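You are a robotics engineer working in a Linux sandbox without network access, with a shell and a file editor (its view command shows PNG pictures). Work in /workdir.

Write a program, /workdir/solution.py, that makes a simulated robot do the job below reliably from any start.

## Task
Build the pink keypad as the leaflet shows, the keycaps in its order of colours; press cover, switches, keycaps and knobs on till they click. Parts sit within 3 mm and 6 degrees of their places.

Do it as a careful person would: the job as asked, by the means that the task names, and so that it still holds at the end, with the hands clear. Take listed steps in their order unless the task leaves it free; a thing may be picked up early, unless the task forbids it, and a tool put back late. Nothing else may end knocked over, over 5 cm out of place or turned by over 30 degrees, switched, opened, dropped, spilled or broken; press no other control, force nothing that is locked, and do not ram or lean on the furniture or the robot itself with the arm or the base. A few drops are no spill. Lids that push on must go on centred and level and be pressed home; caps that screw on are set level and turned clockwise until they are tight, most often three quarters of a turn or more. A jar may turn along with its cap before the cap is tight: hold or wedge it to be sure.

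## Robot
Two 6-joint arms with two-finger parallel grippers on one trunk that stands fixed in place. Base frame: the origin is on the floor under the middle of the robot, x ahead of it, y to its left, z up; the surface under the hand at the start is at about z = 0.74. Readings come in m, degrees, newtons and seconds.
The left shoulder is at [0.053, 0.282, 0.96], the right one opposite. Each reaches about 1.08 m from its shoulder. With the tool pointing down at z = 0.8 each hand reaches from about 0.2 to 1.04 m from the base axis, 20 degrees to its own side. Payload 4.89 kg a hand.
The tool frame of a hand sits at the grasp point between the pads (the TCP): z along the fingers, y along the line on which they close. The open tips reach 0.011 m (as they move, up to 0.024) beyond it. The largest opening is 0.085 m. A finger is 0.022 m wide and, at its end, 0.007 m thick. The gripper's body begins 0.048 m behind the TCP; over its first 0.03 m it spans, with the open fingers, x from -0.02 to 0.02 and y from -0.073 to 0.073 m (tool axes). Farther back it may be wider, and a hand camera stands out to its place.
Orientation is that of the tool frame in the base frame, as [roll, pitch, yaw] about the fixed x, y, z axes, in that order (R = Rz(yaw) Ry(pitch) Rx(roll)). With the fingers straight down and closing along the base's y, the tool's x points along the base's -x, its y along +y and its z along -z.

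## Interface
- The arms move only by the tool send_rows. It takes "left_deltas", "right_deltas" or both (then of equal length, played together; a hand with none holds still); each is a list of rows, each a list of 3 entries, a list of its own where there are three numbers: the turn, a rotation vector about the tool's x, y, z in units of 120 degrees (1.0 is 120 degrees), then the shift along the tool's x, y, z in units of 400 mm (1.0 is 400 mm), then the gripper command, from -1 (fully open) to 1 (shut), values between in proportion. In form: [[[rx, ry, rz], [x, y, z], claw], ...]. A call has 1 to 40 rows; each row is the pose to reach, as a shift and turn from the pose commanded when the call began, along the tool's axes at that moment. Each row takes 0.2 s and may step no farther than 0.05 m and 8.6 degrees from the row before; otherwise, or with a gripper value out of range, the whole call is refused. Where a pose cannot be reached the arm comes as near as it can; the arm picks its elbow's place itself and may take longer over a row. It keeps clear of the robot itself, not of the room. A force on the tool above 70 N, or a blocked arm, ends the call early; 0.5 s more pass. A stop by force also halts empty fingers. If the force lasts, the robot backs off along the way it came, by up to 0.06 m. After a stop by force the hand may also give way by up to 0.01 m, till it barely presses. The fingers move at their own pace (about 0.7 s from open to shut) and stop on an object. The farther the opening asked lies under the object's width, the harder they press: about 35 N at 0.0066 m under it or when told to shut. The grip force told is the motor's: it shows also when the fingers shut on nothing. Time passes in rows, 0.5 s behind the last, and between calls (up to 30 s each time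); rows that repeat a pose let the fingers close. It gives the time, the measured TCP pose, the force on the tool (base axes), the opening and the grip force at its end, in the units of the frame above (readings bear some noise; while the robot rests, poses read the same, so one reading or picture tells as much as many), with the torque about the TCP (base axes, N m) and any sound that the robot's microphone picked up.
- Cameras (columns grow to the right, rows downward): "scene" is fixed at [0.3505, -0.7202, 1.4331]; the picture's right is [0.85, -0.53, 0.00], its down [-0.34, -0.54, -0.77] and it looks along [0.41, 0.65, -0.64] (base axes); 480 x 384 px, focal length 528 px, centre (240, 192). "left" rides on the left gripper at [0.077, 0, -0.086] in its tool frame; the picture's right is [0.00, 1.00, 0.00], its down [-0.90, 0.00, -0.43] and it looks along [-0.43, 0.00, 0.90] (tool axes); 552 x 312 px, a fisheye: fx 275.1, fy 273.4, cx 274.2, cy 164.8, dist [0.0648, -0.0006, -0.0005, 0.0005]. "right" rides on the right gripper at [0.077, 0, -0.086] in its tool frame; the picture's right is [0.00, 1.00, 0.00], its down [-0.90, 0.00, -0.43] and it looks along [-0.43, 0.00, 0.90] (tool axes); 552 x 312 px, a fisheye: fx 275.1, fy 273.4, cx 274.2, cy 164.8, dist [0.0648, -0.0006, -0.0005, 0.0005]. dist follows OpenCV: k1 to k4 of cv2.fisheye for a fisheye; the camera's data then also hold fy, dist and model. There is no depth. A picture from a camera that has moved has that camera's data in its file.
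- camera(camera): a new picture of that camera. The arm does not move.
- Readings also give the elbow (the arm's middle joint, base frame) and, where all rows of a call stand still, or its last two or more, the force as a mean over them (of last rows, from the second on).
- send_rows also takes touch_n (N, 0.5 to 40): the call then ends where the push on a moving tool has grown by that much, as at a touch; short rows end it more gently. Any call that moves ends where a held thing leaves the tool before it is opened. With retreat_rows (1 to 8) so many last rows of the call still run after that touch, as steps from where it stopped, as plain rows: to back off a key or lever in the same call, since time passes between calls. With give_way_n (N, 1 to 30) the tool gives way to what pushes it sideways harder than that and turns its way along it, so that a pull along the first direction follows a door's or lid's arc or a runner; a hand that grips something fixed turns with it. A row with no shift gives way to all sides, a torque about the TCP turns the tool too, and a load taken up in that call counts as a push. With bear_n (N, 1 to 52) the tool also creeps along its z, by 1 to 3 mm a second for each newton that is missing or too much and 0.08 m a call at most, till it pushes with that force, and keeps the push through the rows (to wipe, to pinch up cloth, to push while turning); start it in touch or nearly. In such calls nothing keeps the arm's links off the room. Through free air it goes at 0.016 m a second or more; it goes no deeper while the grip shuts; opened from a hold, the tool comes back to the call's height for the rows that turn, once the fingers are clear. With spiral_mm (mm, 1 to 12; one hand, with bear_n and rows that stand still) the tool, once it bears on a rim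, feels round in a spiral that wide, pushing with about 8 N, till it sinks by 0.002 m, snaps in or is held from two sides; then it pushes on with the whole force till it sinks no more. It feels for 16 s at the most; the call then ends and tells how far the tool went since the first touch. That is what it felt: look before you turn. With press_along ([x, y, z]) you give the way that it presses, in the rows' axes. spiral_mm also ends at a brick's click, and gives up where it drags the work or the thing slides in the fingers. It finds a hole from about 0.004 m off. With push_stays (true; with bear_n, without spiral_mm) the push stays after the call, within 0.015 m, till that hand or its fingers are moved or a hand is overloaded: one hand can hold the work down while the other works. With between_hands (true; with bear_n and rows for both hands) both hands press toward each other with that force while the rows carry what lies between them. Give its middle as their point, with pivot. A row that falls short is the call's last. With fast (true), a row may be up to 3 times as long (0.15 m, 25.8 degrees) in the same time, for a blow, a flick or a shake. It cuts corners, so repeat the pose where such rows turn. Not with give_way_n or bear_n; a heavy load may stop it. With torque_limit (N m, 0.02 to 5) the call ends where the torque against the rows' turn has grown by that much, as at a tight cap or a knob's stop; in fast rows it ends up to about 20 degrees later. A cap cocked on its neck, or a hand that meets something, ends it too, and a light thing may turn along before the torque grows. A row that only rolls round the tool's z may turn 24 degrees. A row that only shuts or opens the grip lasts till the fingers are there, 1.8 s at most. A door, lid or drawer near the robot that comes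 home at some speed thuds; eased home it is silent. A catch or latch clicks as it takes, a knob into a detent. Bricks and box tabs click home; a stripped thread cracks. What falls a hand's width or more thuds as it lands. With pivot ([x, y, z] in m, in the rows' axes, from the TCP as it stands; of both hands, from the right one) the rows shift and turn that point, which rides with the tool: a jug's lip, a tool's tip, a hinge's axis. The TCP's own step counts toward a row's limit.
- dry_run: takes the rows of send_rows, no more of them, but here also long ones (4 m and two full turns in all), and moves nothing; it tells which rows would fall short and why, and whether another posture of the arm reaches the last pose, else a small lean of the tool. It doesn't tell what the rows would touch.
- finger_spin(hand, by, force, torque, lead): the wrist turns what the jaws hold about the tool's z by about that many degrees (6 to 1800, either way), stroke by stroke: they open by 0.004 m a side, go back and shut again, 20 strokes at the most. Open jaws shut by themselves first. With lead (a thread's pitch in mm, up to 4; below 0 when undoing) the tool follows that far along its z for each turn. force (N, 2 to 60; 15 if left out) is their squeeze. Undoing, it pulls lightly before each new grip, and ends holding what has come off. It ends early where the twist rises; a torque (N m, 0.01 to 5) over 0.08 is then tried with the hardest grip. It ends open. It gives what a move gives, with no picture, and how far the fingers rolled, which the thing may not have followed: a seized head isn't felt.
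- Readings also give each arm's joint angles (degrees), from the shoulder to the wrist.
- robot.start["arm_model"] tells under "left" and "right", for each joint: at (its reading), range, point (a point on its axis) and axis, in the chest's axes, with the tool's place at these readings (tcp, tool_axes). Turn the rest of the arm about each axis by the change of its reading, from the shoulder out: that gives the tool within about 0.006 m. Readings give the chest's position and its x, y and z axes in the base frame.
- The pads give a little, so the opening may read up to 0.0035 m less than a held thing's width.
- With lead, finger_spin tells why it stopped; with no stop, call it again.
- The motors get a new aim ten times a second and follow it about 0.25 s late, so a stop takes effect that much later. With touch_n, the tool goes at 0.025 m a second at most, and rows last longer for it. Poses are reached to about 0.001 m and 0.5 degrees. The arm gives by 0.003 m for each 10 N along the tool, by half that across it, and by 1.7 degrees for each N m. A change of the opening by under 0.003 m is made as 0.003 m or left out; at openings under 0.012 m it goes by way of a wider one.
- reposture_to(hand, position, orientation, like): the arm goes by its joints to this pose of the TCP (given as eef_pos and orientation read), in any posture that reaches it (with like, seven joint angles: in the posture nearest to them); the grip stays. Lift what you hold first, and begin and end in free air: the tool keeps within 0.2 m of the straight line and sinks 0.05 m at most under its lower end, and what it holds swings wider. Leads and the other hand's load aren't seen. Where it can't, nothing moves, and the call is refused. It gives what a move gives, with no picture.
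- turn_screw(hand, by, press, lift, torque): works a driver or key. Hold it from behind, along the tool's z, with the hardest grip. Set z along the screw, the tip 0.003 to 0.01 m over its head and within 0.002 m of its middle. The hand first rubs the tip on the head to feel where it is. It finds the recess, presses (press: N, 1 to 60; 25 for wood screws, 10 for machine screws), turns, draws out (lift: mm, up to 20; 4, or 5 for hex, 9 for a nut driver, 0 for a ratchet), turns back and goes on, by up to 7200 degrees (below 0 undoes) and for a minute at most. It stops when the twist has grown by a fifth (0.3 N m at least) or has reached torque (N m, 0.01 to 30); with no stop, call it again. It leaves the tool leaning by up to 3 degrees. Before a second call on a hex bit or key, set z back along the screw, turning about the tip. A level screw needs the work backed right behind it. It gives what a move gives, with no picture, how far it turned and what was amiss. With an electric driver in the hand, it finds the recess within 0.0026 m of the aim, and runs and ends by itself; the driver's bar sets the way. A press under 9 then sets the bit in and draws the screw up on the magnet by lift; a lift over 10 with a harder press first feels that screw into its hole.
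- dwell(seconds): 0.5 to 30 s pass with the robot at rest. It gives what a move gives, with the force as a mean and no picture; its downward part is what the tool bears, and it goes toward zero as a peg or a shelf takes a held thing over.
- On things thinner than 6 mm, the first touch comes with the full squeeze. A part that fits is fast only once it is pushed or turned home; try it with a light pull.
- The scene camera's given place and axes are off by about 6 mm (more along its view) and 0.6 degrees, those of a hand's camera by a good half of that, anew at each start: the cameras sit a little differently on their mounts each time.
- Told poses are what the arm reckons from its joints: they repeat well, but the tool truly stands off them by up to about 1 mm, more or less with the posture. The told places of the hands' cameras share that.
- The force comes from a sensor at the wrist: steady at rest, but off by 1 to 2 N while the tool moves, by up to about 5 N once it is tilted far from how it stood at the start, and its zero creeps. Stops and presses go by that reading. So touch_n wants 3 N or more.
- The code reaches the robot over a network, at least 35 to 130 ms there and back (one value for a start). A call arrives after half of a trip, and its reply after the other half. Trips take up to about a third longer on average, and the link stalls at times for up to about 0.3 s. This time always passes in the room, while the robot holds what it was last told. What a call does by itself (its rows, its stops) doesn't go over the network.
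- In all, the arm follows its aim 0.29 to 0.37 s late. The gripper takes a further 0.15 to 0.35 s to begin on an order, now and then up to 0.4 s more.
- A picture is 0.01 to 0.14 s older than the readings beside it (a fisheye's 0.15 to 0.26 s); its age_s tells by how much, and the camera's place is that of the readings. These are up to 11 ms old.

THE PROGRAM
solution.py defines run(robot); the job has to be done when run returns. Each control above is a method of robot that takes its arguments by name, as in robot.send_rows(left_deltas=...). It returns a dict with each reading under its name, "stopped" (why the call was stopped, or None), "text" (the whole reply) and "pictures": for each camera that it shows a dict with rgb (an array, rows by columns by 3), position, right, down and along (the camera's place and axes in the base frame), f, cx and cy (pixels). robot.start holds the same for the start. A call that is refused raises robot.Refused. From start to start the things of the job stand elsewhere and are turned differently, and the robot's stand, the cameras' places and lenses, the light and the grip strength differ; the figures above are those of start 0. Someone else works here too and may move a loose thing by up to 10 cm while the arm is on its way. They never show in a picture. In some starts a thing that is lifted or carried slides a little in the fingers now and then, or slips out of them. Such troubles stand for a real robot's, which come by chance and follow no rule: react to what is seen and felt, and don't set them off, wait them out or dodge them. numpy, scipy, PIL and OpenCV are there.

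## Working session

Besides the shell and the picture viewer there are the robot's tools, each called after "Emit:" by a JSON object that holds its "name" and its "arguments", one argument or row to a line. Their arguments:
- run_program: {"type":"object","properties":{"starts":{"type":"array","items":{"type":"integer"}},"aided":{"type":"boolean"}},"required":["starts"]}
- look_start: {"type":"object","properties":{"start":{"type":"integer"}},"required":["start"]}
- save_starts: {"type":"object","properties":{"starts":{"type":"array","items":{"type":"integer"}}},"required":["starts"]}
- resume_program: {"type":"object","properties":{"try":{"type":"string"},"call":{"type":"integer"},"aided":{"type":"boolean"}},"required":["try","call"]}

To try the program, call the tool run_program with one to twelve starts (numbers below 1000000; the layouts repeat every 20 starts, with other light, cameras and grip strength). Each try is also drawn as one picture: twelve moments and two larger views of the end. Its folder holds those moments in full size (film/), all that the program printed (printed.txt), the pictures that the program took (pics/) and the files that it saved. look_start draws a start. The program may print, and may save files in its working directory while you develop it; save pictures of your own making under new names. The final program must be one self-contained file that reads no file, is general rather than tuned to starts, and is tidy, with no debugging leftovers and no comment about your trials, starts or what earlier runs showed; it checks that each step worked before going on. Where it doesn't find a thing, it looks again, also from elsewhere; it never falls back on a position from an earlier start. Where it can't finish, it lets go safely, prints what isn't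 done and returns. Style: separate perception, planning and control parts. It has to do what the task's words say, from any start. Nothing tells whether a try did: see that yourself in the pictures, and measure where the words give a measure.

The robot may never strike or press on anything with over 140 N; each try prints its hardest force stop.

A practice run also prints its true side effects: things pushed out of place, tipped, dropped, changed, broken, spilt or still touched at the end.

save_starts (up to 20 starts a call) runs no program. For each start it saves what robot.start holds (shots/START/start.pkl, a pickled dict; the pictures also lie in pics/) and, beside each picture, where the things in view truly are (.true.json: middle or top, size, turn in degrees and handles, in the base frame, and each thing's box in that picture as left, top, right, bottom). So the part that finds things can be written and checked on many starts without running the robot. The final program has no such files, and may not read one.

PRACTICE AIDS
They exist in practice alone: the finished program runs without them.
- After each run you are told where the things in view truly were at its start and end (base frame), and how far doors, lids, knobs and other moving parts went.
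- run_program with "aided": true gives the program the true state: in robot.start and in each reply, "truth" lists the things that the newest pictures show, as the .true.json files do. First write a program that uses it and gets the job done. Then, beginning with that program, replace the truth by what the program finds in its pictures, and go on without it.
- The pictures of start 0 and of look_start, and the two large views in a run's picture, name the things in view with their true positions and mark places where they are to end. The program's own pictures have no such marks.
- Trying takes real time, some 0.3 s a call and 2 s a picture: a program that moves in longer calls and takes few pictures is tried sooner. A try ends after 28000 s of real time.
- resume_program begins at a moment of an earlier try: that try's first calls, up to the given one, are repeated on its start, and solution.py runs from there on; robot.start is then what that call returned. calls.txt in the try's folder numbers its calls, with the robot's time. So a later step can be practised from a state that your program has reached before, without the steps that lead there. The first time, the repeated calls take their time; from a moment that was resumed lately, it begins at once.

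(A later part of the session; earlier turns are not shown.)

Emit:
{"name": "run_program", "arguments": {
  "starts": [50,51,52,53,54,55,56,57,58,59],
  "aided": true
}}

```text
start 50: the program ran to its end; ended at 950 s after 518 calls; force stops 0; side effects: none; picture: runs/029_start50/film.png
truly, at the start (base frame, m): keypad case middle [0.661, -0.001, 0.75], turned -96.0 degrees; keypad battery middle [0.686, -0.29, 0.745], turned -32.0 degrees; keypad board middle [0.475, 0.144, 0.759], turned -175.0 degrees; keypad cover middle [0.569, -0.06, 0.746], turned -96.0 degrees; key switch middle [0.645, 0.2, 0.748], turned -97.0 degrees; white keycap middle [0.459, -0.311, 0.745], turned -142.0 degrees; key switch middle [0.624, 0.137, 0.748], turned -141.0 degrees; yellow keycap middle [0.539, -0.198, 0.745], turned -163.0 degrees; teal keycap middle [0.765, -0.261, 0.745], turned 11.0 degrees; key switch middle [0.784, -0.012, 0.748], turned -91.0 degrees; purple keycap middle [0.63, -0.27, 0.745], turned 30.0 degrees; key switch middle [0.698, 0.141, 0.748], turned -51.0 degrees; red keycap middle [0.48, -0.165, 0.745], turned 129.0 degrees; key switch middle [0.702, 0.206, 0.748], turned -140.0 degrees; green keycap middle [0.735, -0.083, 0.745], turned 160.0 degrees; silver knob middle [0.68, -0.209, 0.748], turned -170.0 degrees
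truly, at the end (base frame, m): keypad case middle [0.662, -0.001, 0.75], turned -96.0 degrees; keypad battery middle [0.665, -0.001, 0.75], turned -97.0 degrees; keypad board middle [0.664, -0.001, 0.766], turned -97.0 degrees; keypad cover middle [0.665, -0.001, 0.758], turned -96.0 degrees; key switch middle [0.671, 0.054, 0.766], turned -97.0 degrees; white keycap middle [0.459, -0.311, 0.745], turned -142.0 degrees; key switch middle [0.666, 0.01, 0.766], turned 174.0 degrees; yellow keycap middle [0.465, -0.025, 0.745], turned -163.0 degrees; key switch middle [0.56, 0.03, 0.748], turned 84.0 degrees; teal keycap middle [0.765, -0.261, 0.745], turned 11.0 degrees; key switch middle [0.784, -0.012, 0.748], turned -91.0 degrees; purple keycap middle [0.63, -0.27, 0.745], turned 30.0 degrees; key switch middle [0.668, 0.032, 0.766], turned -7.0 degrees; red keycap middle [0.48, -0.165, 0.745], turned 129.0 degrees; key switch middle [0.702, 0.206, 0.748], turned -140.0 degrees; green keycap middle [0.735, -0.083, 0.745], turned 160.0 degrees
switch: it slipped out of the fingers
switch: it did not go in
switch: it did not go in
switch: it did not go in
switch: it did not go in
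switch: it did not go in
switch: it did not go in
switch: it did not go in
Stopped because the switch would not go in. Not done: switch, switch, switch, switch, white keycap, yellow keycap, teal keycap, purple keycap, red keycap, green keycap, knob, knob.
END done 5 real 540

start 51: the program ran to its end; ended at 873 s after 517 calls; force stops 0; side effects: none; picture: runs/029_start51/film.png
truly, at the start (base frame, m): keypad case middle [0.601, 0.005, 0.75], turned -87.0 degrees; keypad battery middle [0.66, -0.158, 0.745], turned 5.0 degrees; keypad board middle [0.436, 0.02, 0.761], turned -148.0 degrees; keypad cover middle [0.517, 0.004, 0.746], turned -93.0 degrees; key switch middle [0.671, 0.139, 0.748], turned -177.0 degrees; white keycap middle [0.69, -0.1, 0.745], turned -84.0 degrees; key switch middle [0.545, 0.203, 0.748], turned 75.0 degrees; yellow keycap middle [0.676, -0.202, 0.745], turned 111.0 degrees; key switch middle [0.543, 0.31, 0.748], turned 8.0 degrees; teal keycap middle [0.739, -0.155, 0.745], turned 35.0 degrees; key switch middle [0.707, 0.002, 0.748], turned 61.0 degrees; purple keycap middle [0.54, -0.144, 0.745], turned -150.0 degrees; key switch middle [0.633, 0.229, 0.748], turned 56.0 degrees; red keycap middle [0.708, -0.262, 0.745], turned -47.0 degrees; key switch middle [0.488, 0.141, 0.748], turned 57.0 degrees; green keycap middle [0.55, -0.292, 0.745], turned 76.0 degrees
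truly, at the end (base frame, m): keypad case middle [0.603, 0.005, 0.75], turned -88.0 degrees; keypad battery middle [0.606, 0.005, 0.75], turned -88.0 degrees; keypad board middle [0.605, 0.005, 0.766], turned -88.0 degrees; keypad cover middle [0.605, 0.005, 0.758], turned -88.0 degrees; key switch middle [0.604, 0.06, 0.766], turned -179.0 degrees; white keycap middle [0.604, 0.06, 0.775], turned 98.0 degrees; key switch middle [0.607, -0.05, 0.766], turned 92.0 degrees; yellow keycap middle [0.604, 0.038, 0.775], turned 110.0 degrees; key switch middle [0.606, -0.006, 0.766], turned -178.0 degrees; teal keycap middle [0.605, 0.016, 0.775], turned 37.0 degrees; key switch middle [0.606, -0.028, 0.766], turned 91.0 degrees; purple keycap middle [0.606, -0.006, 0.775], turned 31.0 degrees; key switch middle [0.604, 0.038, 0.766], turned 2.0 degrees; red keycap middle [0.606, -0.028, 0.775], turned -45.0 degrees; key switch middle [0.605, 0.016, 0.766], turned 91.0 degrees; green keycap middle [0.607, -0.05, 0.775], turned 78.0 degrees
knob: it did not go in
END done 17 real 518

start 52: the program ran to its end; ended at 748 s after 480 calls; force stops 0; side effects: none; picture: runs/029_start52/film.png
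truly, at the start (base frame, m): keypad case middle [0.716, -0.18, 0.75], turned -86.0 degrees; keypad battery middle [0.824, -0.194, 0.745], turned 61.0 degrees; keypad board middle [0.609, -0.15, 0.761], turned 72.0 degrees; keypad cover middle [0.619, -0.178, 0.746], turned -89.0 degrees; key switch middle [0.663, 0.224, 0.748], turned -91.0 degrees; white keycap middle [0.502, -0.21, 0.745], turned -100.0 degrees; key switch middle [0.686, -0.005, 0.748], turned -138.0 degrees; yellow keycap middle [0.857, -0.4, 0.745], turned -6.0 degrees; key switch middle [0.722, 0.018, 0.748], turned -176.0 degrees; teal keycap middle [0.895, -0.422, 0.745], turned -29.0 degrees; key switch middle [0.619, 0.156, 0.748], turned -140.0 degrees; purple keycap middle [0.544, -0.322, 0.745], turned -21.0 degrees; key switch middle [0.488, -0.056, 0.748], turned 162.0 degrees; red keycap middle [0.833, -0.271, 0.745], turned 13.0 degrees; key switch middle [0.801, -0.097, 0.748], turned 169.0 degrees; green keycap middle [0.45, -0.327, 0.745], turned 41.0 degrees
truly, at the end (base frame, m): keypad case middle [0.716, -0.18, 0.75], turned -86.0 degrees; keypad battery middle [0.718, -0.18, 0.75], turned 94.0 degrees; keypad board middle [0.718, -0.18, 0.766], turned -86.0 degrees; keypad cover middle [0.718, -0.18, 0.758], turned -86.0 degrees; key switch middle [0.715, -0.125, 0.766], turned -86.0 degrees; white keycap middle [0.715, -0.125, 0.775], turned 84.0 degrees; key switch middle [0.719, -0.191, 0.766], turned 4.0 degrees; yellow keycap middle [0.716, -0.147, 0.775], turned -31.0 degrees; key switch middle [0.721, -0.213, 0.766], turned -176.0 degrees; teal keycap middle [0.718, -0.169, 0.775], turned -56.0 degrees; key switch middle [0.716, -0.147, 0.766], turned -176.0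 degrees; purple keycap middle [0.719, -0.191, 0.775], turned 163.0 degrees; key switch middle [0.718, -0.169, 0.766], turned -177.0 degrees; red keycap middle [0.721, -0.213, 0.775], turned 17.0 degrees; green keycap middle [0.722, -0.235, 0.775], turned 44.0 degrees; silver knob middle [0.712, -0.097, 0.775], turned 168.0 degrees
END done 17 real 429

start 53: the program ran to its end; ended at 744 s after 471 calls; force stops 0; side effects: none; picture: runs/029_start53/film.png
truly, at the start (base frame, m): keypad case middle [0.651, -0.122, 0.75], turned 90.0 degrees; keypad battery middle [0.604, -0.391, 0.745], turned -96.0 degrees; keypad board middle [0.553, 0.136, 0.75], turned -174.0 degrees; keypad cover middle [0.562, -0.108, 0.746], turned -92.0 degrees; key switch middle [0.759, 0.13, 0.748], turned 63.0 degrees; white keycap middle [0.789, -0.322, 0.745], turned -109.0 degrees; key switch middle [0.45, 0.046, 0.748], turned 19.0 degrees; yellow keycap middle [0.5, -0.101, 0.745], turned 123.0 degrees; key switch middle [0.629, 0.04, 0.748], turned -132.0 degrees; teal keycap middle [0.505, -0.224, 0.745], turned 63.0 degrees; key switch middle [0.772, -0.211, 0.748], turned 168.0 degrees; purple keycap middle [0.564, -0.294, 0.745], turned 163.0 degrees; key switch middle [0.725, -0.256, 0.748], turned -24.0 degrees; red keycap middle [0.655, -0.266, 0.745], turned -86.0 degrees; key switch middle [0.458, 0.158, 0.748], turned -7.0 degrees; green keycap middle [0.696, -0.299, 0.745], turned -137.0 degrees
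truly, at the end (base frame, m): keypad case middle [0.651, -0.123, 0.75], turned 91.0 degrees; keypad battery middle [0.649, -0.123, 0.75], turned -89.0 degrees; keypad board middle [0.649, -0.123, 0.766], turned 90.0 degrees; keypad cover middle [0.649, -0.123, 0.758], turned 91.0 degrees; key switch middle [0.649, -0.112, 0.766], turned -89.0 degrees; white keycap middle [0.649, -0.178, 0.775], turned 72.0 degrees; key switch middle [0.648, -0.09, 0.766], turned 0.0 degrees; yellow keycap middle [0.649, -0.156, 0.775], turned -59.0 degrees; key switch middle [0.649, -0.134, 0.766], turned -90.0 degrees; teal keycap middle [0.649, -0.134, 0.775], turned 64.0 degrees; key switch middle [0.649, -0.156, 0.766], turned -179.0 degrees; purple keycap middle [0.649, -0.112, 0.775], turned -15.0 degrees; key switch middle [0.649, -0.178, 0.766], turned 1.0 degrees; red keycap middle [0.648, -0.09, 0.775], turned -86.0 degrees; key switch middle [0.648, -0.068, 0.766], turned 0.0 degrees; green keycap middle [0.648, -0.068, 0.775], turned -136.0 degrees
END done 17 real 441

start 54: the program ran to its end; ended at 743 s after 467 calls; force stops 0; side effects: none; picture: runs/029_start54/film.png
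truly, at the start (base frame, m): keypad case middle [0.597, -0.106, 0.75], turned -90.0 degrees; keypad battery middle [0.608, -0.309, 0.745], turned 33.0 degrees; keypad board middle [0.71, 0.128, 0.762], turned 119.0 degrees; keypad cover middle [0.512, -0.144, 0.746], turned 93.0 degrees; key switch middle [0.448, -0.022, 0.748], turned -4.0 degrees; white keycap middle [0.381, -0.286, 0.745], turned 139.0 degrees; key switch middle [0.396, -0.097, 0.748], turned 125.0 degrees; yellow keycap middle [0.666, -0.018, 0.745], turned -54.0 degrees; key switch middle [0.393, 0.09, 0.748], turned 47.0 degrees; teal keycap middle [0.657, -0.158, 0.745], turned 76.0 degrees; key switch middle [0.712, -0.088, 0.748], turned -55.0 degrees; purple keycap middle [0.719, -0.316, 0.745], turned 67.0 degrees; key switch middle [0.434, 0.02, 0.748], turned 90.0 degrees; red keycap middle [0.394, -0.208, 0.745], turned -32.0 degrees; key switch middle [0.563, 0.139, 0.748], turned -51.0 degrees; green keycap middle [0.533, -0.28, 0.745], turned 146.0 degrees
truly, at the end (base frame, m): keypad case middle [0.598, -0.106, 0.75], turned -90.0 degrees; keypad battery middle [0.601, -0.106, 0.75], turned 90.0 degrees; keypad board middle [0.6, -0.106, 0.766], turned -90.0 degrees; keypad cover middle [0.6, -0.106, 0.758], turned -90.0 degrees; key switch middle [0.6, -0.095, 0.766], turned 0.0 degrees; white keycap middle [0.601, -0.051, 0.775], turned -41.0 degrees; key switch middle [0.6, -0.161, 0.766], turned 90.0 degrees; yellow keycap middle [0.601, -0.073, 0.775], turned -52.0 degrees; key switch middle [0.6, -0.117, 0.766], turned -90.0 degrees; teal keycap middle [0.6, -0.095, 0.775], turned 76.0 degrees; key switch middle [0.6, -0.139, 0.766], turned -91.0 degrees; purple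 keycap middle [0.6, -0.117, 0.775], turned -113.0 degrees; key switch middle [0.601, -0.051, 0.766], turned -91.0 degrees; red keycap middle [0.6, -0.139, 0.775], turned -33.0 degrees; key switch middle [0.601, -0.073, 0.766], turned -90.0 degrees; green keycap middle [0.6, -0.161, 0.775], turned 146.0 degrees
END done 17 real 439

start 55: the program ran to its end; ended at 739 s after 482 calls; force stops 0; side effects: none; picture: runs/029_start55/film.png
truly, at the start (base frame, m): keypad case middle [0.673, 0.029, 0.75], turned -93.0 degrees; keypad battery middle [0.785, -0.255, 0.745], turned -33.0 degrees; keypad board middle [0.59, 0.225, 0.75], turned -153.0 degrees; keypad cover middle [0.579, -0.034, 0.746], turned -86.0 degrees; key switch middle [0.456, 0.071, 0.748], turned 142.0 degrees; white keycap middle [0.762, -0.125, 0.745], turned -93.0 degrees; key switch middle [0.741, -0.013, 0.748], turned 89.0 degrees; yellow keycap middle [0.712, -0.295, 0.745], turned 11.0 degrees; key switch middle [0.747, 0.276, 0.748], turned -99.0 degrees; teal keycap middle [0.652, -0.244, 0.745], turned 42.0 degrees; key switch middle [0.588, -0.201, 0.748], turned 175.0 degrees; purple keycap middle [0.646, -0.201, 0.745], turned -171.0 degrees; key switch middle [0.5, -0.034, 0.748], turned 40.0 degrees; red keycap middle [0.727, -0.176, 0.745], turned -134.0 degrees; key switch middle [0.448, -0.026, 0.748], turned 20.0 degrees; green keycap middle [0.496, 0.006, 0.745], turned 13.0 degrees
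truly, at the end (base frame, m): keypad case middle [0.672, 0.029, 0.75], turned -93.0 degrees; keypad battery middle [0.675, 0.029, 0.75], turned 87.0 degrees; keypad board middle [0.674, 0.028, 0.766], turned -93.0 degrees; keypad cover middle [0.675, 0.029, 0.758], turned -93.0 degrees; key switch middle [0.673, -0.004, 0.766], turned 88.0 degrees; white keycap middle [0.677, 0.084, 0.775], turned 84.0 degrees; yellow keycap middle [0.676, 0.062, 0.775], turned 12.0 degrees; key switch middle [0.672, -0.026, 0.766], turned -93.0 degrees; teal keycap middle [0.675, 0.04, 0.775], turned 40.0 degrees; key switch middle [0.676, 0.062, 0.766], turned 177.0 degrees; purple keycap middle [0.674, 0.018, 0.775], turned 6.0 degrees; key switch middle [0.677, 0.084, 0.766], turned -2.0 degrees; red keycap middle [0.673, -0.004, 0.775], turned -152.0 degrees; key switch middle [0.675, 0.04, 0.766], turned -3.0 degrees; green keycap middle [0.672, -0.026, 0.775], turned 11.0 degrees; silver knob middle [0.671, -0.055, 0.775], turned -15.0 degrees
END done 17 real 442

start 56: the program ran to its end; ended at 736 s after 465 calls; force stops 0; side effects: none; picture: runs/029_start56/film.png
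truly, at the start (base frame, m): keypad case middle [0.613, -0.15, 0.75], turned -90.0 degrees; keypad battery middle [0.538, -0.295, 0.745], turned -9.0 degrees; keypad board middle [0.433, -0.066, 0.75], turned -135.0 degrees; keypad cover middle [0.446, -0.162, 0.746], turned 39.0 degrees; key switch middle [0.55, 0.099, 0.748], turned -122.0 degrees; white keycap middle [0.534, -0.379, 0.745], turned -136.0 degrees; key switch middle [0.597, 0.076, 0.748], turned -178.0 degrees; yellow keycap middle [0.604, -0.014, 0.745], turned -120.0 degrees; key switch middle [0.434, 0.117, 0.748], turned -109.0 degrees; teal keycap middle [0.605, -0.347, 0.745], turned 123.0 degrees; key switch middle [0.673, -0.242, 0.748], turned -140.0 degrees; purple keycap middle [0.71, -0.408, 0.745], turned -159.0 degrees; key switch middle [0.681, -0.158, 0.748], turned -148.0 degrees; red keycap middle [0.48, -0.443, 0.745], turned 134.0 degrees; key switch middle [0.655, 0.1, 0.748], turned -87.0 degrees; green keycap middle [0.721, -0.365, 0.745], turned 109.0 degrees
truly, at the end (base frame, m): keypad case middle [0.613, -0.15, 0.75], turned -90.0 degrees; keypad battery middle [0.616, -0.15, 0.75], turned -90.0 degrees; keypad board middle [0.615, -0.15, 0.766], turned -90.0 degrees; keypad cover middle [0.616, -0.15, 0.758], turned -90.0 degrees; key switch middle [0.616, -0.183, 0.766], turned -90.0 degrees; white keycap middle [0.616, -0.095, 0.775], turned 44.0 degrees; key switch middle [0.616, -0.117, 0.766], turned -180.0 degrees; yellow keycap middle [0.616, -0.117, 0.775], turned -170.0 degrees; key switch middle [0.616, -0.139, 0.766], turned -90.0 degrees; teal keycap middle [0.616, -0.139, 0.775], turned 123.0 degrees; key switch middle [0.616, -0.161, 0.766],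 turned 0.0 degrees; purple keycap middle [0.616, -0.161, 0.775], turned 20.0 degrees; key switch middle [0.616, -0.205, 0.766], turned 180.0 degrees; red keycap middle [0.616, -0.183, 0.775], turned 134.0 degrees; key switch middle [0.616, -0.095, 0.766], turned 90.0 degrees; green keycap middle [0.616, -0.205, 0.775], turned 108.0 degrees
END done 17 real 442

start 57: the program ran to its end; ended at 935 s after 574 calls; force stops 0; side effects: none; picture: runs/029_start57/film.png
truly, at the start (base frame, m): keypad case middle [0.601, -0.035, 0.75], turned -94.0 degrees; keypad battery middle [0.7, -0.255, 0.745], turned -140.0 degrees; keypad board middle [0.404, 0.202, 0.75], turned 100.0 degrees; keypad cover middle [0.468, -0.248, 0.746], turned 14.0 degrees; key switch middle [0.737, -0.046, 0.748], turned 172.0 degrees; white keycap middle [0.419, -0.097, 0.745], turned 138.0 degrees; key switch middle [0.513, 0.167, 0.748], turned 44.0 degrees; yellow keycap middle [0.707, -0.102, 0.745], turned -25.0 degrees; key switch middle [0.566, 0.177, 0.748], turned 80.0 degrees; teal keycap middle [0.638, -0.269, 0.745], turned -157.0 degrees; key switch middle [0.672, 0.143, 0.748], turned 107.0 degrees; purple keycap middle [0.747, -0.139, 0.745], turned -174.0 degrees; key switch middle [0.475, 0.202, 0.748], turned -131.0 degrees; red keycap middle [0.736, -0.341, 0.745], turned -103.0 degrees; key switch middle [0.377, 0.163, 0.748], turned 135.0 degrees; green keycap middle [0.696, -0.141, 0.745], turned -170.0 degrees
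truly, at the end (base frame, m): keypad case middle [0.602, -0.035, 0.75], turned -94.0 degrees; keypad battery middle [0.605, -0.035, 0.75], turned 86.0 degrees; keypad board middle [0.604, -0.035, 0.766], turned -94.0 degrees; keypad cover middle [0.604, -0.035, 0.758], turned -94.0 degrees; key switch middle [0.605, -0.024, 0.766], turned 176.0 degrees; white keycap middle [0.608, 0.02, 0.775], turned 109.0 degrees; key switch middle [0.607, -0.002, 0.766], turned 86.0 degrees; yellow keycap middle [0.607, -0.002, 0.775], turned -109.0 degrees; key switch middle [0.604, -0.046, 0.766], turned -95.0 degrees; teal keycap middle [0.605, -0.024, 0.775], turned -161.0 degrees; key switch middle [0.608, 0.02, 0.766], turned -94.0 degrees; purple keycap middle [0.604, -0.046, 0.775], turned 2.0 degrees; key switch middle [0.602, -0.068, 0.766], turned 176.0 degrees; red keycap middle [0.602, -0.068, 0.775], turned -108.0 degrees; key switch middle [0.601, -0.09, 0.766], turned -4.0 degrees; green keycap middle [0.601, -0.09, 0.775], turned -174.0 degrees
white keycap: it slipped out of the fingers
knob: it did not go in
END done 17 real 523

start 58: the program ran to its end; ended at 915 s after 556 calls; force stops 0; side effects: none; picture: runs/029_start58/film.png
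truly, at the start (base frame, m): keypad case middle [0.605, -0.101, 0.75], turned -92.0 degrees; keypad battery middle [0.64, -0.292, 0.745], turned -3.0 degrees; keypad board middle [0.642, 0.118, 0.75], turned 48.0 degrees; keypad cover middle [0.523, -0.131, 0.746], turned -85.0 degrees; key switch middle [0.476, 0.159, 0.748], turned -139.0 degrees; white keycap middle [0.62, -0.343, 0.745], turned 126.0 degrees; key switch middle [0.515, 0.105, 0.748], turned -70.0 degrees; yellow keycap middle [0.708, -0.259, 0.745], turned -2.0 degrees; key switch middle [0.726, -0.13, 0.748], turned -95.0 degrees; teal keycap middle [0.486, -0.357, 0.745], turned -174.0 degrees; key switch middle [0.601, -0.256, 0.748], turned 24.0 degrees; purple keycap middle [0.437, -0.093, 0.745], turned 18.0 degrees; key switch middle [0.419, 0.021, 0.748], turned -180.0 degrees; red keycap middle [0.503, -0.311, 0.745], turned 80.0 degrees; key switch middle [0.717, -0.084, 0.748], turned 55.0 degrees; green keycap middle [0.787, -0.383, 0.745], turned 180.0 degrees
truly, at the end (base frame, m): keypad case middle [0.605, -0.101, 0.75], turned -92.0 degrees; keypad battery middle [0.608, -0.101, 0.75], turned -92.0 degrees; keypad board middle [0.607, -0.101, 0.766], turned -92.0 degrees; keypad cover middle [0.608, -0.101, 0.758], turned -92.0 degrees; key switch middle [0.608, -0.09, 0.766], turned 178.0 degrees; white keycap middle [0.61, -0.046, 0.775], turned -56.0 degrees; key switch middle [0.607, -0.112, 0.766], turned 88.0 degrees; yellow keycap middle [0.609, -0.068, 0.775], turned 1.0 degrees; key switch middle [0.61, -0.046, 0.766], turned -2.0 degrees; teal keycap middle [0.608, -0.09, 0.775], turned -176.0 degrees; key switch middle [0.609, -0.068, 0.766], turned -2.0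 degrees; purple keycap middle [0.607, -0.112, 0.775], turned -160.0 degrees; key switch middle [0.606, -0.156, 0.766], turned 178.0 degrees; red keycap middle [0.607, -0.134, 0.775], turned 78.0 degrees; key switch middle [0.607, -0.134, 0.766], turned -2.0 degrees; green keycap middle [0.606, -0.156, 0.775], turned 27.0 degrees
purple keycap: it slipped out of the fingers
END done 17 real 533

start 59: the program ran to its end; ended at 734 s after 460 calls; force stops 0; side effects: none; picture: runs/029_start59/film.png
truly, at the start (base frame, m): keypad case middle [0.648, -0.05, 0.75], turned -94.0 degrees; keypad battery middle [0.728, -0.16, 0.745], turned 58.0 degrees; keypad board middle [0.606, 0.152, 0.75], turned -12.0 degrees; keypad cover middle [0.517, -0.035, 0.746], turned 84.0 degrees; key switch middle [0.573, 0.251, 0.748], turned 81.0 degrees; white keycap middle [0.47, -0.305, 0.745], turned 168.0 degrees; key switch middle [0.471, 0.147, 0.748], turned 72.0 degrees; yellow keycap middle [0.609, -0.286, 0.745], turned -84.0 degrees; key switch middle [0.583, -0.121, 0.748], turned -93.0 degrees; teal keycap middle [0.567, -0.172, 0.745], turned -113.0 degrees; key switch middle [0.635, 0.244, 0.748], turned -102.0 degrees; purple keycap middle [0.397, -0.247, 0.745], turned -31.0 degrees; key switch middle [0.62, 0.082, 0.748], turned 102.0 degrees; red keycap middle [0.443, -0.004, 0.745], turned 77.0 degrees; key switch middle [0.504, 0.294, 0.748], turned 175.0 degrees; green keycap middle [0.588, 0.046, 0.745], turned 108.0 degrees
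truly, at the end (base frame, m): keypad case middle [0.65, -0.051, 0.75], turned -93.0 degrees; keypad battery middle [0.652, -0.051, 0.75], turned -93.0 degrees; keypad board middle [0.652, -0.051, 0.766], turned -93.0 degrees; keypad cover middle [0.653, -0.051, 0.758], turned -93.0 degrees; key switch middle [0.653, -0.04, 0.766], turned 87.0 degrees; white keycap middle [0.656, 0.004, 0.775], turned -15.0 degrees; key switch middle [0.652, -0.062, 0.766], turned -93.0 degrees; yellow keycap middle [0.654, -0.018, 0.775], turned -94.0 degrees; key switch middle [0.654, -0.018, 0.766], turned -93.0 degrees; teal keycap middle [0.653, -0.04, 0.775], turned -117.0 degrees; key switch middle [0.656, 0.004, 0.766], turned 86.0 degrees; purple keycap middle [0.652, -0.062, 0.775], turned 146.0 degrees; key switch middle [0.65, -0.106, 0.766], turned 87.0 degrees; red keycap middle [0.651, -0.084, 0.775], turned 89.0 degrees; key switch middle [0.651, -0.084, 0.766], turned 177.0 degrees; green keycap middle [0.65, -0.106, 0.775], turned 104.0 degrees
END done 17 real 439
```

```bash
cd /workdir; python3 dev/rep.py 029 | sed 's/\(sw| \)\+/sw.. /g; s/\(..ke| \)\+/ke.. /g' | cut -c1-900; grep -n "" runs/029_start50/trace.txt | sed -n '/switch -33 done/,$p' | cut -d: -f2- | grep -v "refit\|best_grip" | cut -c1-190 | head -42
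```

```text
029_start50 laid(0.75 1.7) ba| rest(board 0.91 750 6) rest(board 0.82 750 5) laid(0.60 1.1) bo| F T co| sw.. 
  DROP(c224) <c224 v65 switch: it slipped out of the fingers> S n5 [T.41 t0/e1 t0 v78] [K.44 t9/e2 t0 v86] SP <c300 v94 switch: it did not go in> [T.37 t0/e1 t0 v99] SP <c336 v103 switch: it did not go in> [T.36 t0/e1 t0 v108] SP <c372 v112 switch: it did not go in> [T.37 t0/e1 t0 v117] SP <c408 v121 switch: it did not go in> [T.36 t0/e1 t0 v126] SP <c442 v130 switch: it did not go in> [T.35 t0/e1 t0 v135] SP <c476 v139 switch: it did not go in> [T.39 t0/e1 t0 v144] SP <c510 v148 switch: it did not go in> <c510 v148 Stopped because the switch would not go in. Not done: switch, switch, switch, switch, w> <c518 v149 END done 5 real 540>
029_start51 laid(0.88 1.7) ba| rest(board 0.88 752 8) rest(board 0.16 769 19) none(v33) rest(board 0.29 752 16) rest(board 0.27 786 23) S laid(0.63 0.8) bo| F T PRESST co| SP sw.. ke.. SP <c453 v112 knob: it did not go in> [T.75 t0 true? v117] kn| kn| <c517 v129 END done 17 real 518>
029_start52 laid(0.84 1.0) ba| laid(0.65 1.7) bo| rest(cover 0.66 740 1) F T rest(cover 0.66 740 1) co| sw.. SP sw.. none(v87) none(v88) ke.. kn| kn| <c480 v124 END done 17 real 429>
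029_start53 laid(0.89 0.7) ba| laid(0.70 1.3) bo| F T PRESST co| sw.. SP sw.. SP sw.. none(v74) none(v75) ke.. kn| kn| <c471 v111 END done 17 real 441>
029_start54 laid(0.79 0.4) ba| rest(board 0.87 753 8) rest(board 0.87 752 7) laid(0.64 0.9) bo| T F PRESST co| SP sw.. SP sw.. none(v75) none(v76) ke.. kn| kn| <c467 v112 END done 17 real 439>
029_start55 laid(0.80 0.6) ba| laid(0.69 1.4) bo| F T co| sw.. SP sw.. SP sw.. none(v78) ke.. kn| kn| <c482 v114 END done 17 real 442>
029_start56 laid(0.85 0.8) ba| laid(0.61 0.7) bo| T F co| SP sw.. SP sw.. SP sw.. none(v72) none(v73) ke.. kn| kn| <c465 v109 END done 17 real 442>
029_start57 laid(0.76 1.0) ba| rest(board 0.78 744 2) laid(0.64 1.9) bo| rest(cover 0.72 739 0) T F rest(cover 0.72 739 0) rest(cover 0.77 740 0) co| SP sw.. SP sw.. none(v82) none(v83) none(v84) S none(v94) 
  DROP(c343) <c343 v96 white keycap: it slipped out of the fingers> S n7 [T.66 t0/e0 t0 v109] ke.. kn| SP <c529 v141 knob: it did not go in> [T.75 t0 true? v146] kn| <c574 v154 END done 17 real 523>
029_start58 laid(0.81 0.5) ba| laid(0.63 0.8) bo| F T co| SP sw.. SP sw.. ke.. 
  DROP(c354) <c354 v88 purple keycap: it slipped out of the fingers> S n1 [T.66 t180/e1 t180 v101] [T.60 t90/e1 t90 v106] [T.60 t0/e1 t0 v114] ke.. kn| kn| <c556 v142 END done 17 real 533>
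029_start59 SP laid(0.84 0.7) ba| laid(0.63 1.0) bo| T F co| sw.. SP sw.. SP sw.. ke.. kn| kn| <c460 v107 END done 17 real 439>
[341 c208 v61] install === switch -33 done
[344 c210 v62] close_estimate switch [623.84 136.77 740.8 ] yaw 38.6 tilt 0.0 moved 0.6 true d[0.16 0.23] foot 0.74 tilt 0
[349 c214 v63]    send {'touch_n': 5} z 770.3 err [ 0.15 -0.08  0.29] F [-0.6, 0.5, 0.0] w 25.2 
[351 c215 v63] in_fingers [-0.15  0.03 29.5 ] w 14.5
[355 c218 v64] measure_keypad True [ 0.1   0.01 -0.13 -0.  ] last view q 0.90 n 166 [-0. -0.  0.]
[358 c221 v65] measure_keypad True [ 0.02 -0.03  0.09 -0.02] last view q 0.84 n 169 [ 0.01 -0.02  0.01]
[363 c224 v65]    send {} z 800.4 err [ 0.02 -0.07 -0.13] F [0.0, 0.2, 0.0] w 0.0 stop stopped in row 5 (right hand): the held thing left the tool; the commanded pose is now the measured one
[363 c224 v65] !! switch: it slipped out of the fingers
[386 c244 v74] survey 
[386 c244 v74] strays 5 [array([1030.,  178.]), array([1044.,  178.]), array([408., 148.]), array([802., 408.]), array([1038., -324.])]
[404 c252 v78] fit_fallen T q0.41 t0 true e1 t0 at [404.77 147.8  748.53]
[424 c261 v82] fit_fallen K q0.26 t1 true e14 t0 at [667.33  33.95 779.69]
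[445 c270 v86] fit_fallen K q0.44 t9 true e2 t0 at [665.14  10.35 768.49]
[465 c279 v90] fit_fallen K q0.18 t119 true e42 t0 at [660.84 -31.23 764.49]
[471 c282 v91] close_estimate switch [404.89 147.74 741.11] yaw 21.1 tilt 0.0 moved 0.7 true d[0.11 0.26] foot 0.74 tilt 0
[477 c286 v92]    send {'touch_n': 5} z 770.4 err [-0.66  0.16  0.5 ] F [0.0, 0.6, 0.9] w 25.2 
[479 c287 v92] in_fingers [ 0.61 -0.17 29.29] w 14.5
[482 c290 v93] measure_keypad True [-0.15 -0.25  0.04 -0.  ] last view q 0.83 n 153 [-0.  0. -0.]
[485 c292 v93]    send {} z 804.2 err [ 0.37  0.35 -4.1 ] F [-2.5, -0.9, 9.4] w 14.5  heard: snap
[485 c293 v94] measure_keypad True [0.16 0.1  0.06 0.09] last view q 0.85 n 171 [ 0.09  0.15 -0.12]
[487 c294 v94]    send {} z 804.1 err [-0.27 -0.22 -3.94] F [-4.3, -1.7, 18.1] w 14.5 
[489 c295 v94]    send {} z 804.1 err [-0.38 -0.31 -3.94] F [-6.2, -2.5, 25.8] w 14.5 
[491 c296 v94]    send {} z 803.9 err [-0.19 -0.43 -3.74] F [-6.9, -1.9, 32.8] w 14.5 
[492 c297 v94]    send {} z 803.7 err [-0.29 -0.42 -3.54] F [-6.3, -1.3, 38.1] w 14.5 
[492 c297 v94] settle [-0.29 -0.42 -3.54  0.3  -0.3  -0.18]
[494 c298 v94]    send {'touch_n': 4.0} z 803.7 err [ -0.25  -0.32 -19.54] F [-0.4, 1.5, 3.7] w 14.5 stop
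[494 c298 v94] touch foot 15.54 over seat
[511 c299 v94]    send {'bear_n': 8, 'spiral_mm': 2.5} z 803.8 err [ 1.69  1.62 -0.12] F [2.1, -2.5, 8.8] w 14.5  the right tool went since the first touch: [-0.0016, -0.0014, 0.0]
[512 c300 v94] !! switch: it did not go in
[515 c302 v94]    send {} z 824.1 err [ 2.47  1.65 -1.91] F [0.1, 0.6, -0.1] w 14.1 
[519 c305 v95]    send {'touch_n': 4.0} z 773.0 err [-0.21 -0.31 -8.82] F [-0.2, 0.6, 1.4] w 14.1 stop
[519 c305 v95] touch foot -15.16 over seat
[540 c316 v99] fit_fallen T q0.37 t0 true e1 t0 at [560.3   30.51 748.53]
[544 c318 v100] close_estimate switch [560.2   30.37 741.17] yaw -7.6 tilt 0.0 moved 0.2 true d[-0.2  -0.37] foot 0.74 tilt 0
[550 c322 v101]    send {'touch_n': 5} z 771.4 err [ 0.2   0.17 -0.44] F [0.1, 0.4, 0.5] w 26.0 
[552 c323 v101] in_fingers [-0.3  -0.07 30.13] w 14.5
[554 c326 v102] measure_keypad True [-0.35  0.07  0.04 -0.05] last view q 0.79 n 150 [-0.   -0.    0.01]
[557 c328 v102]    send {} z 804.7 err [-0.3  -0.3  -3.66] F [-2.2, -0.8, 7.3] w 14.5 
[557 c329 v103] measure_keypad True [ 0.    0.22 -0.05  0.15] last view q 0.86 n 171 [ 0.03  0.22 -0.19]
[559 c330 v103]    send {} z 804.6 err [-0.29 -0.   -3.61] F [-4.8, -2.5, 15.7] w 14.5 
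[561 c331 v103]    send {} z 804.6 err [-0.12 -0.32 -3.61] F [-3.9, -1.1, 20.8] w 14.5 
[562 c332 v103]    send {} z 804.4 err [-0.41 -0.19 -3.41] F [-5.7, -1.5, 28.7] w 14.5 
```

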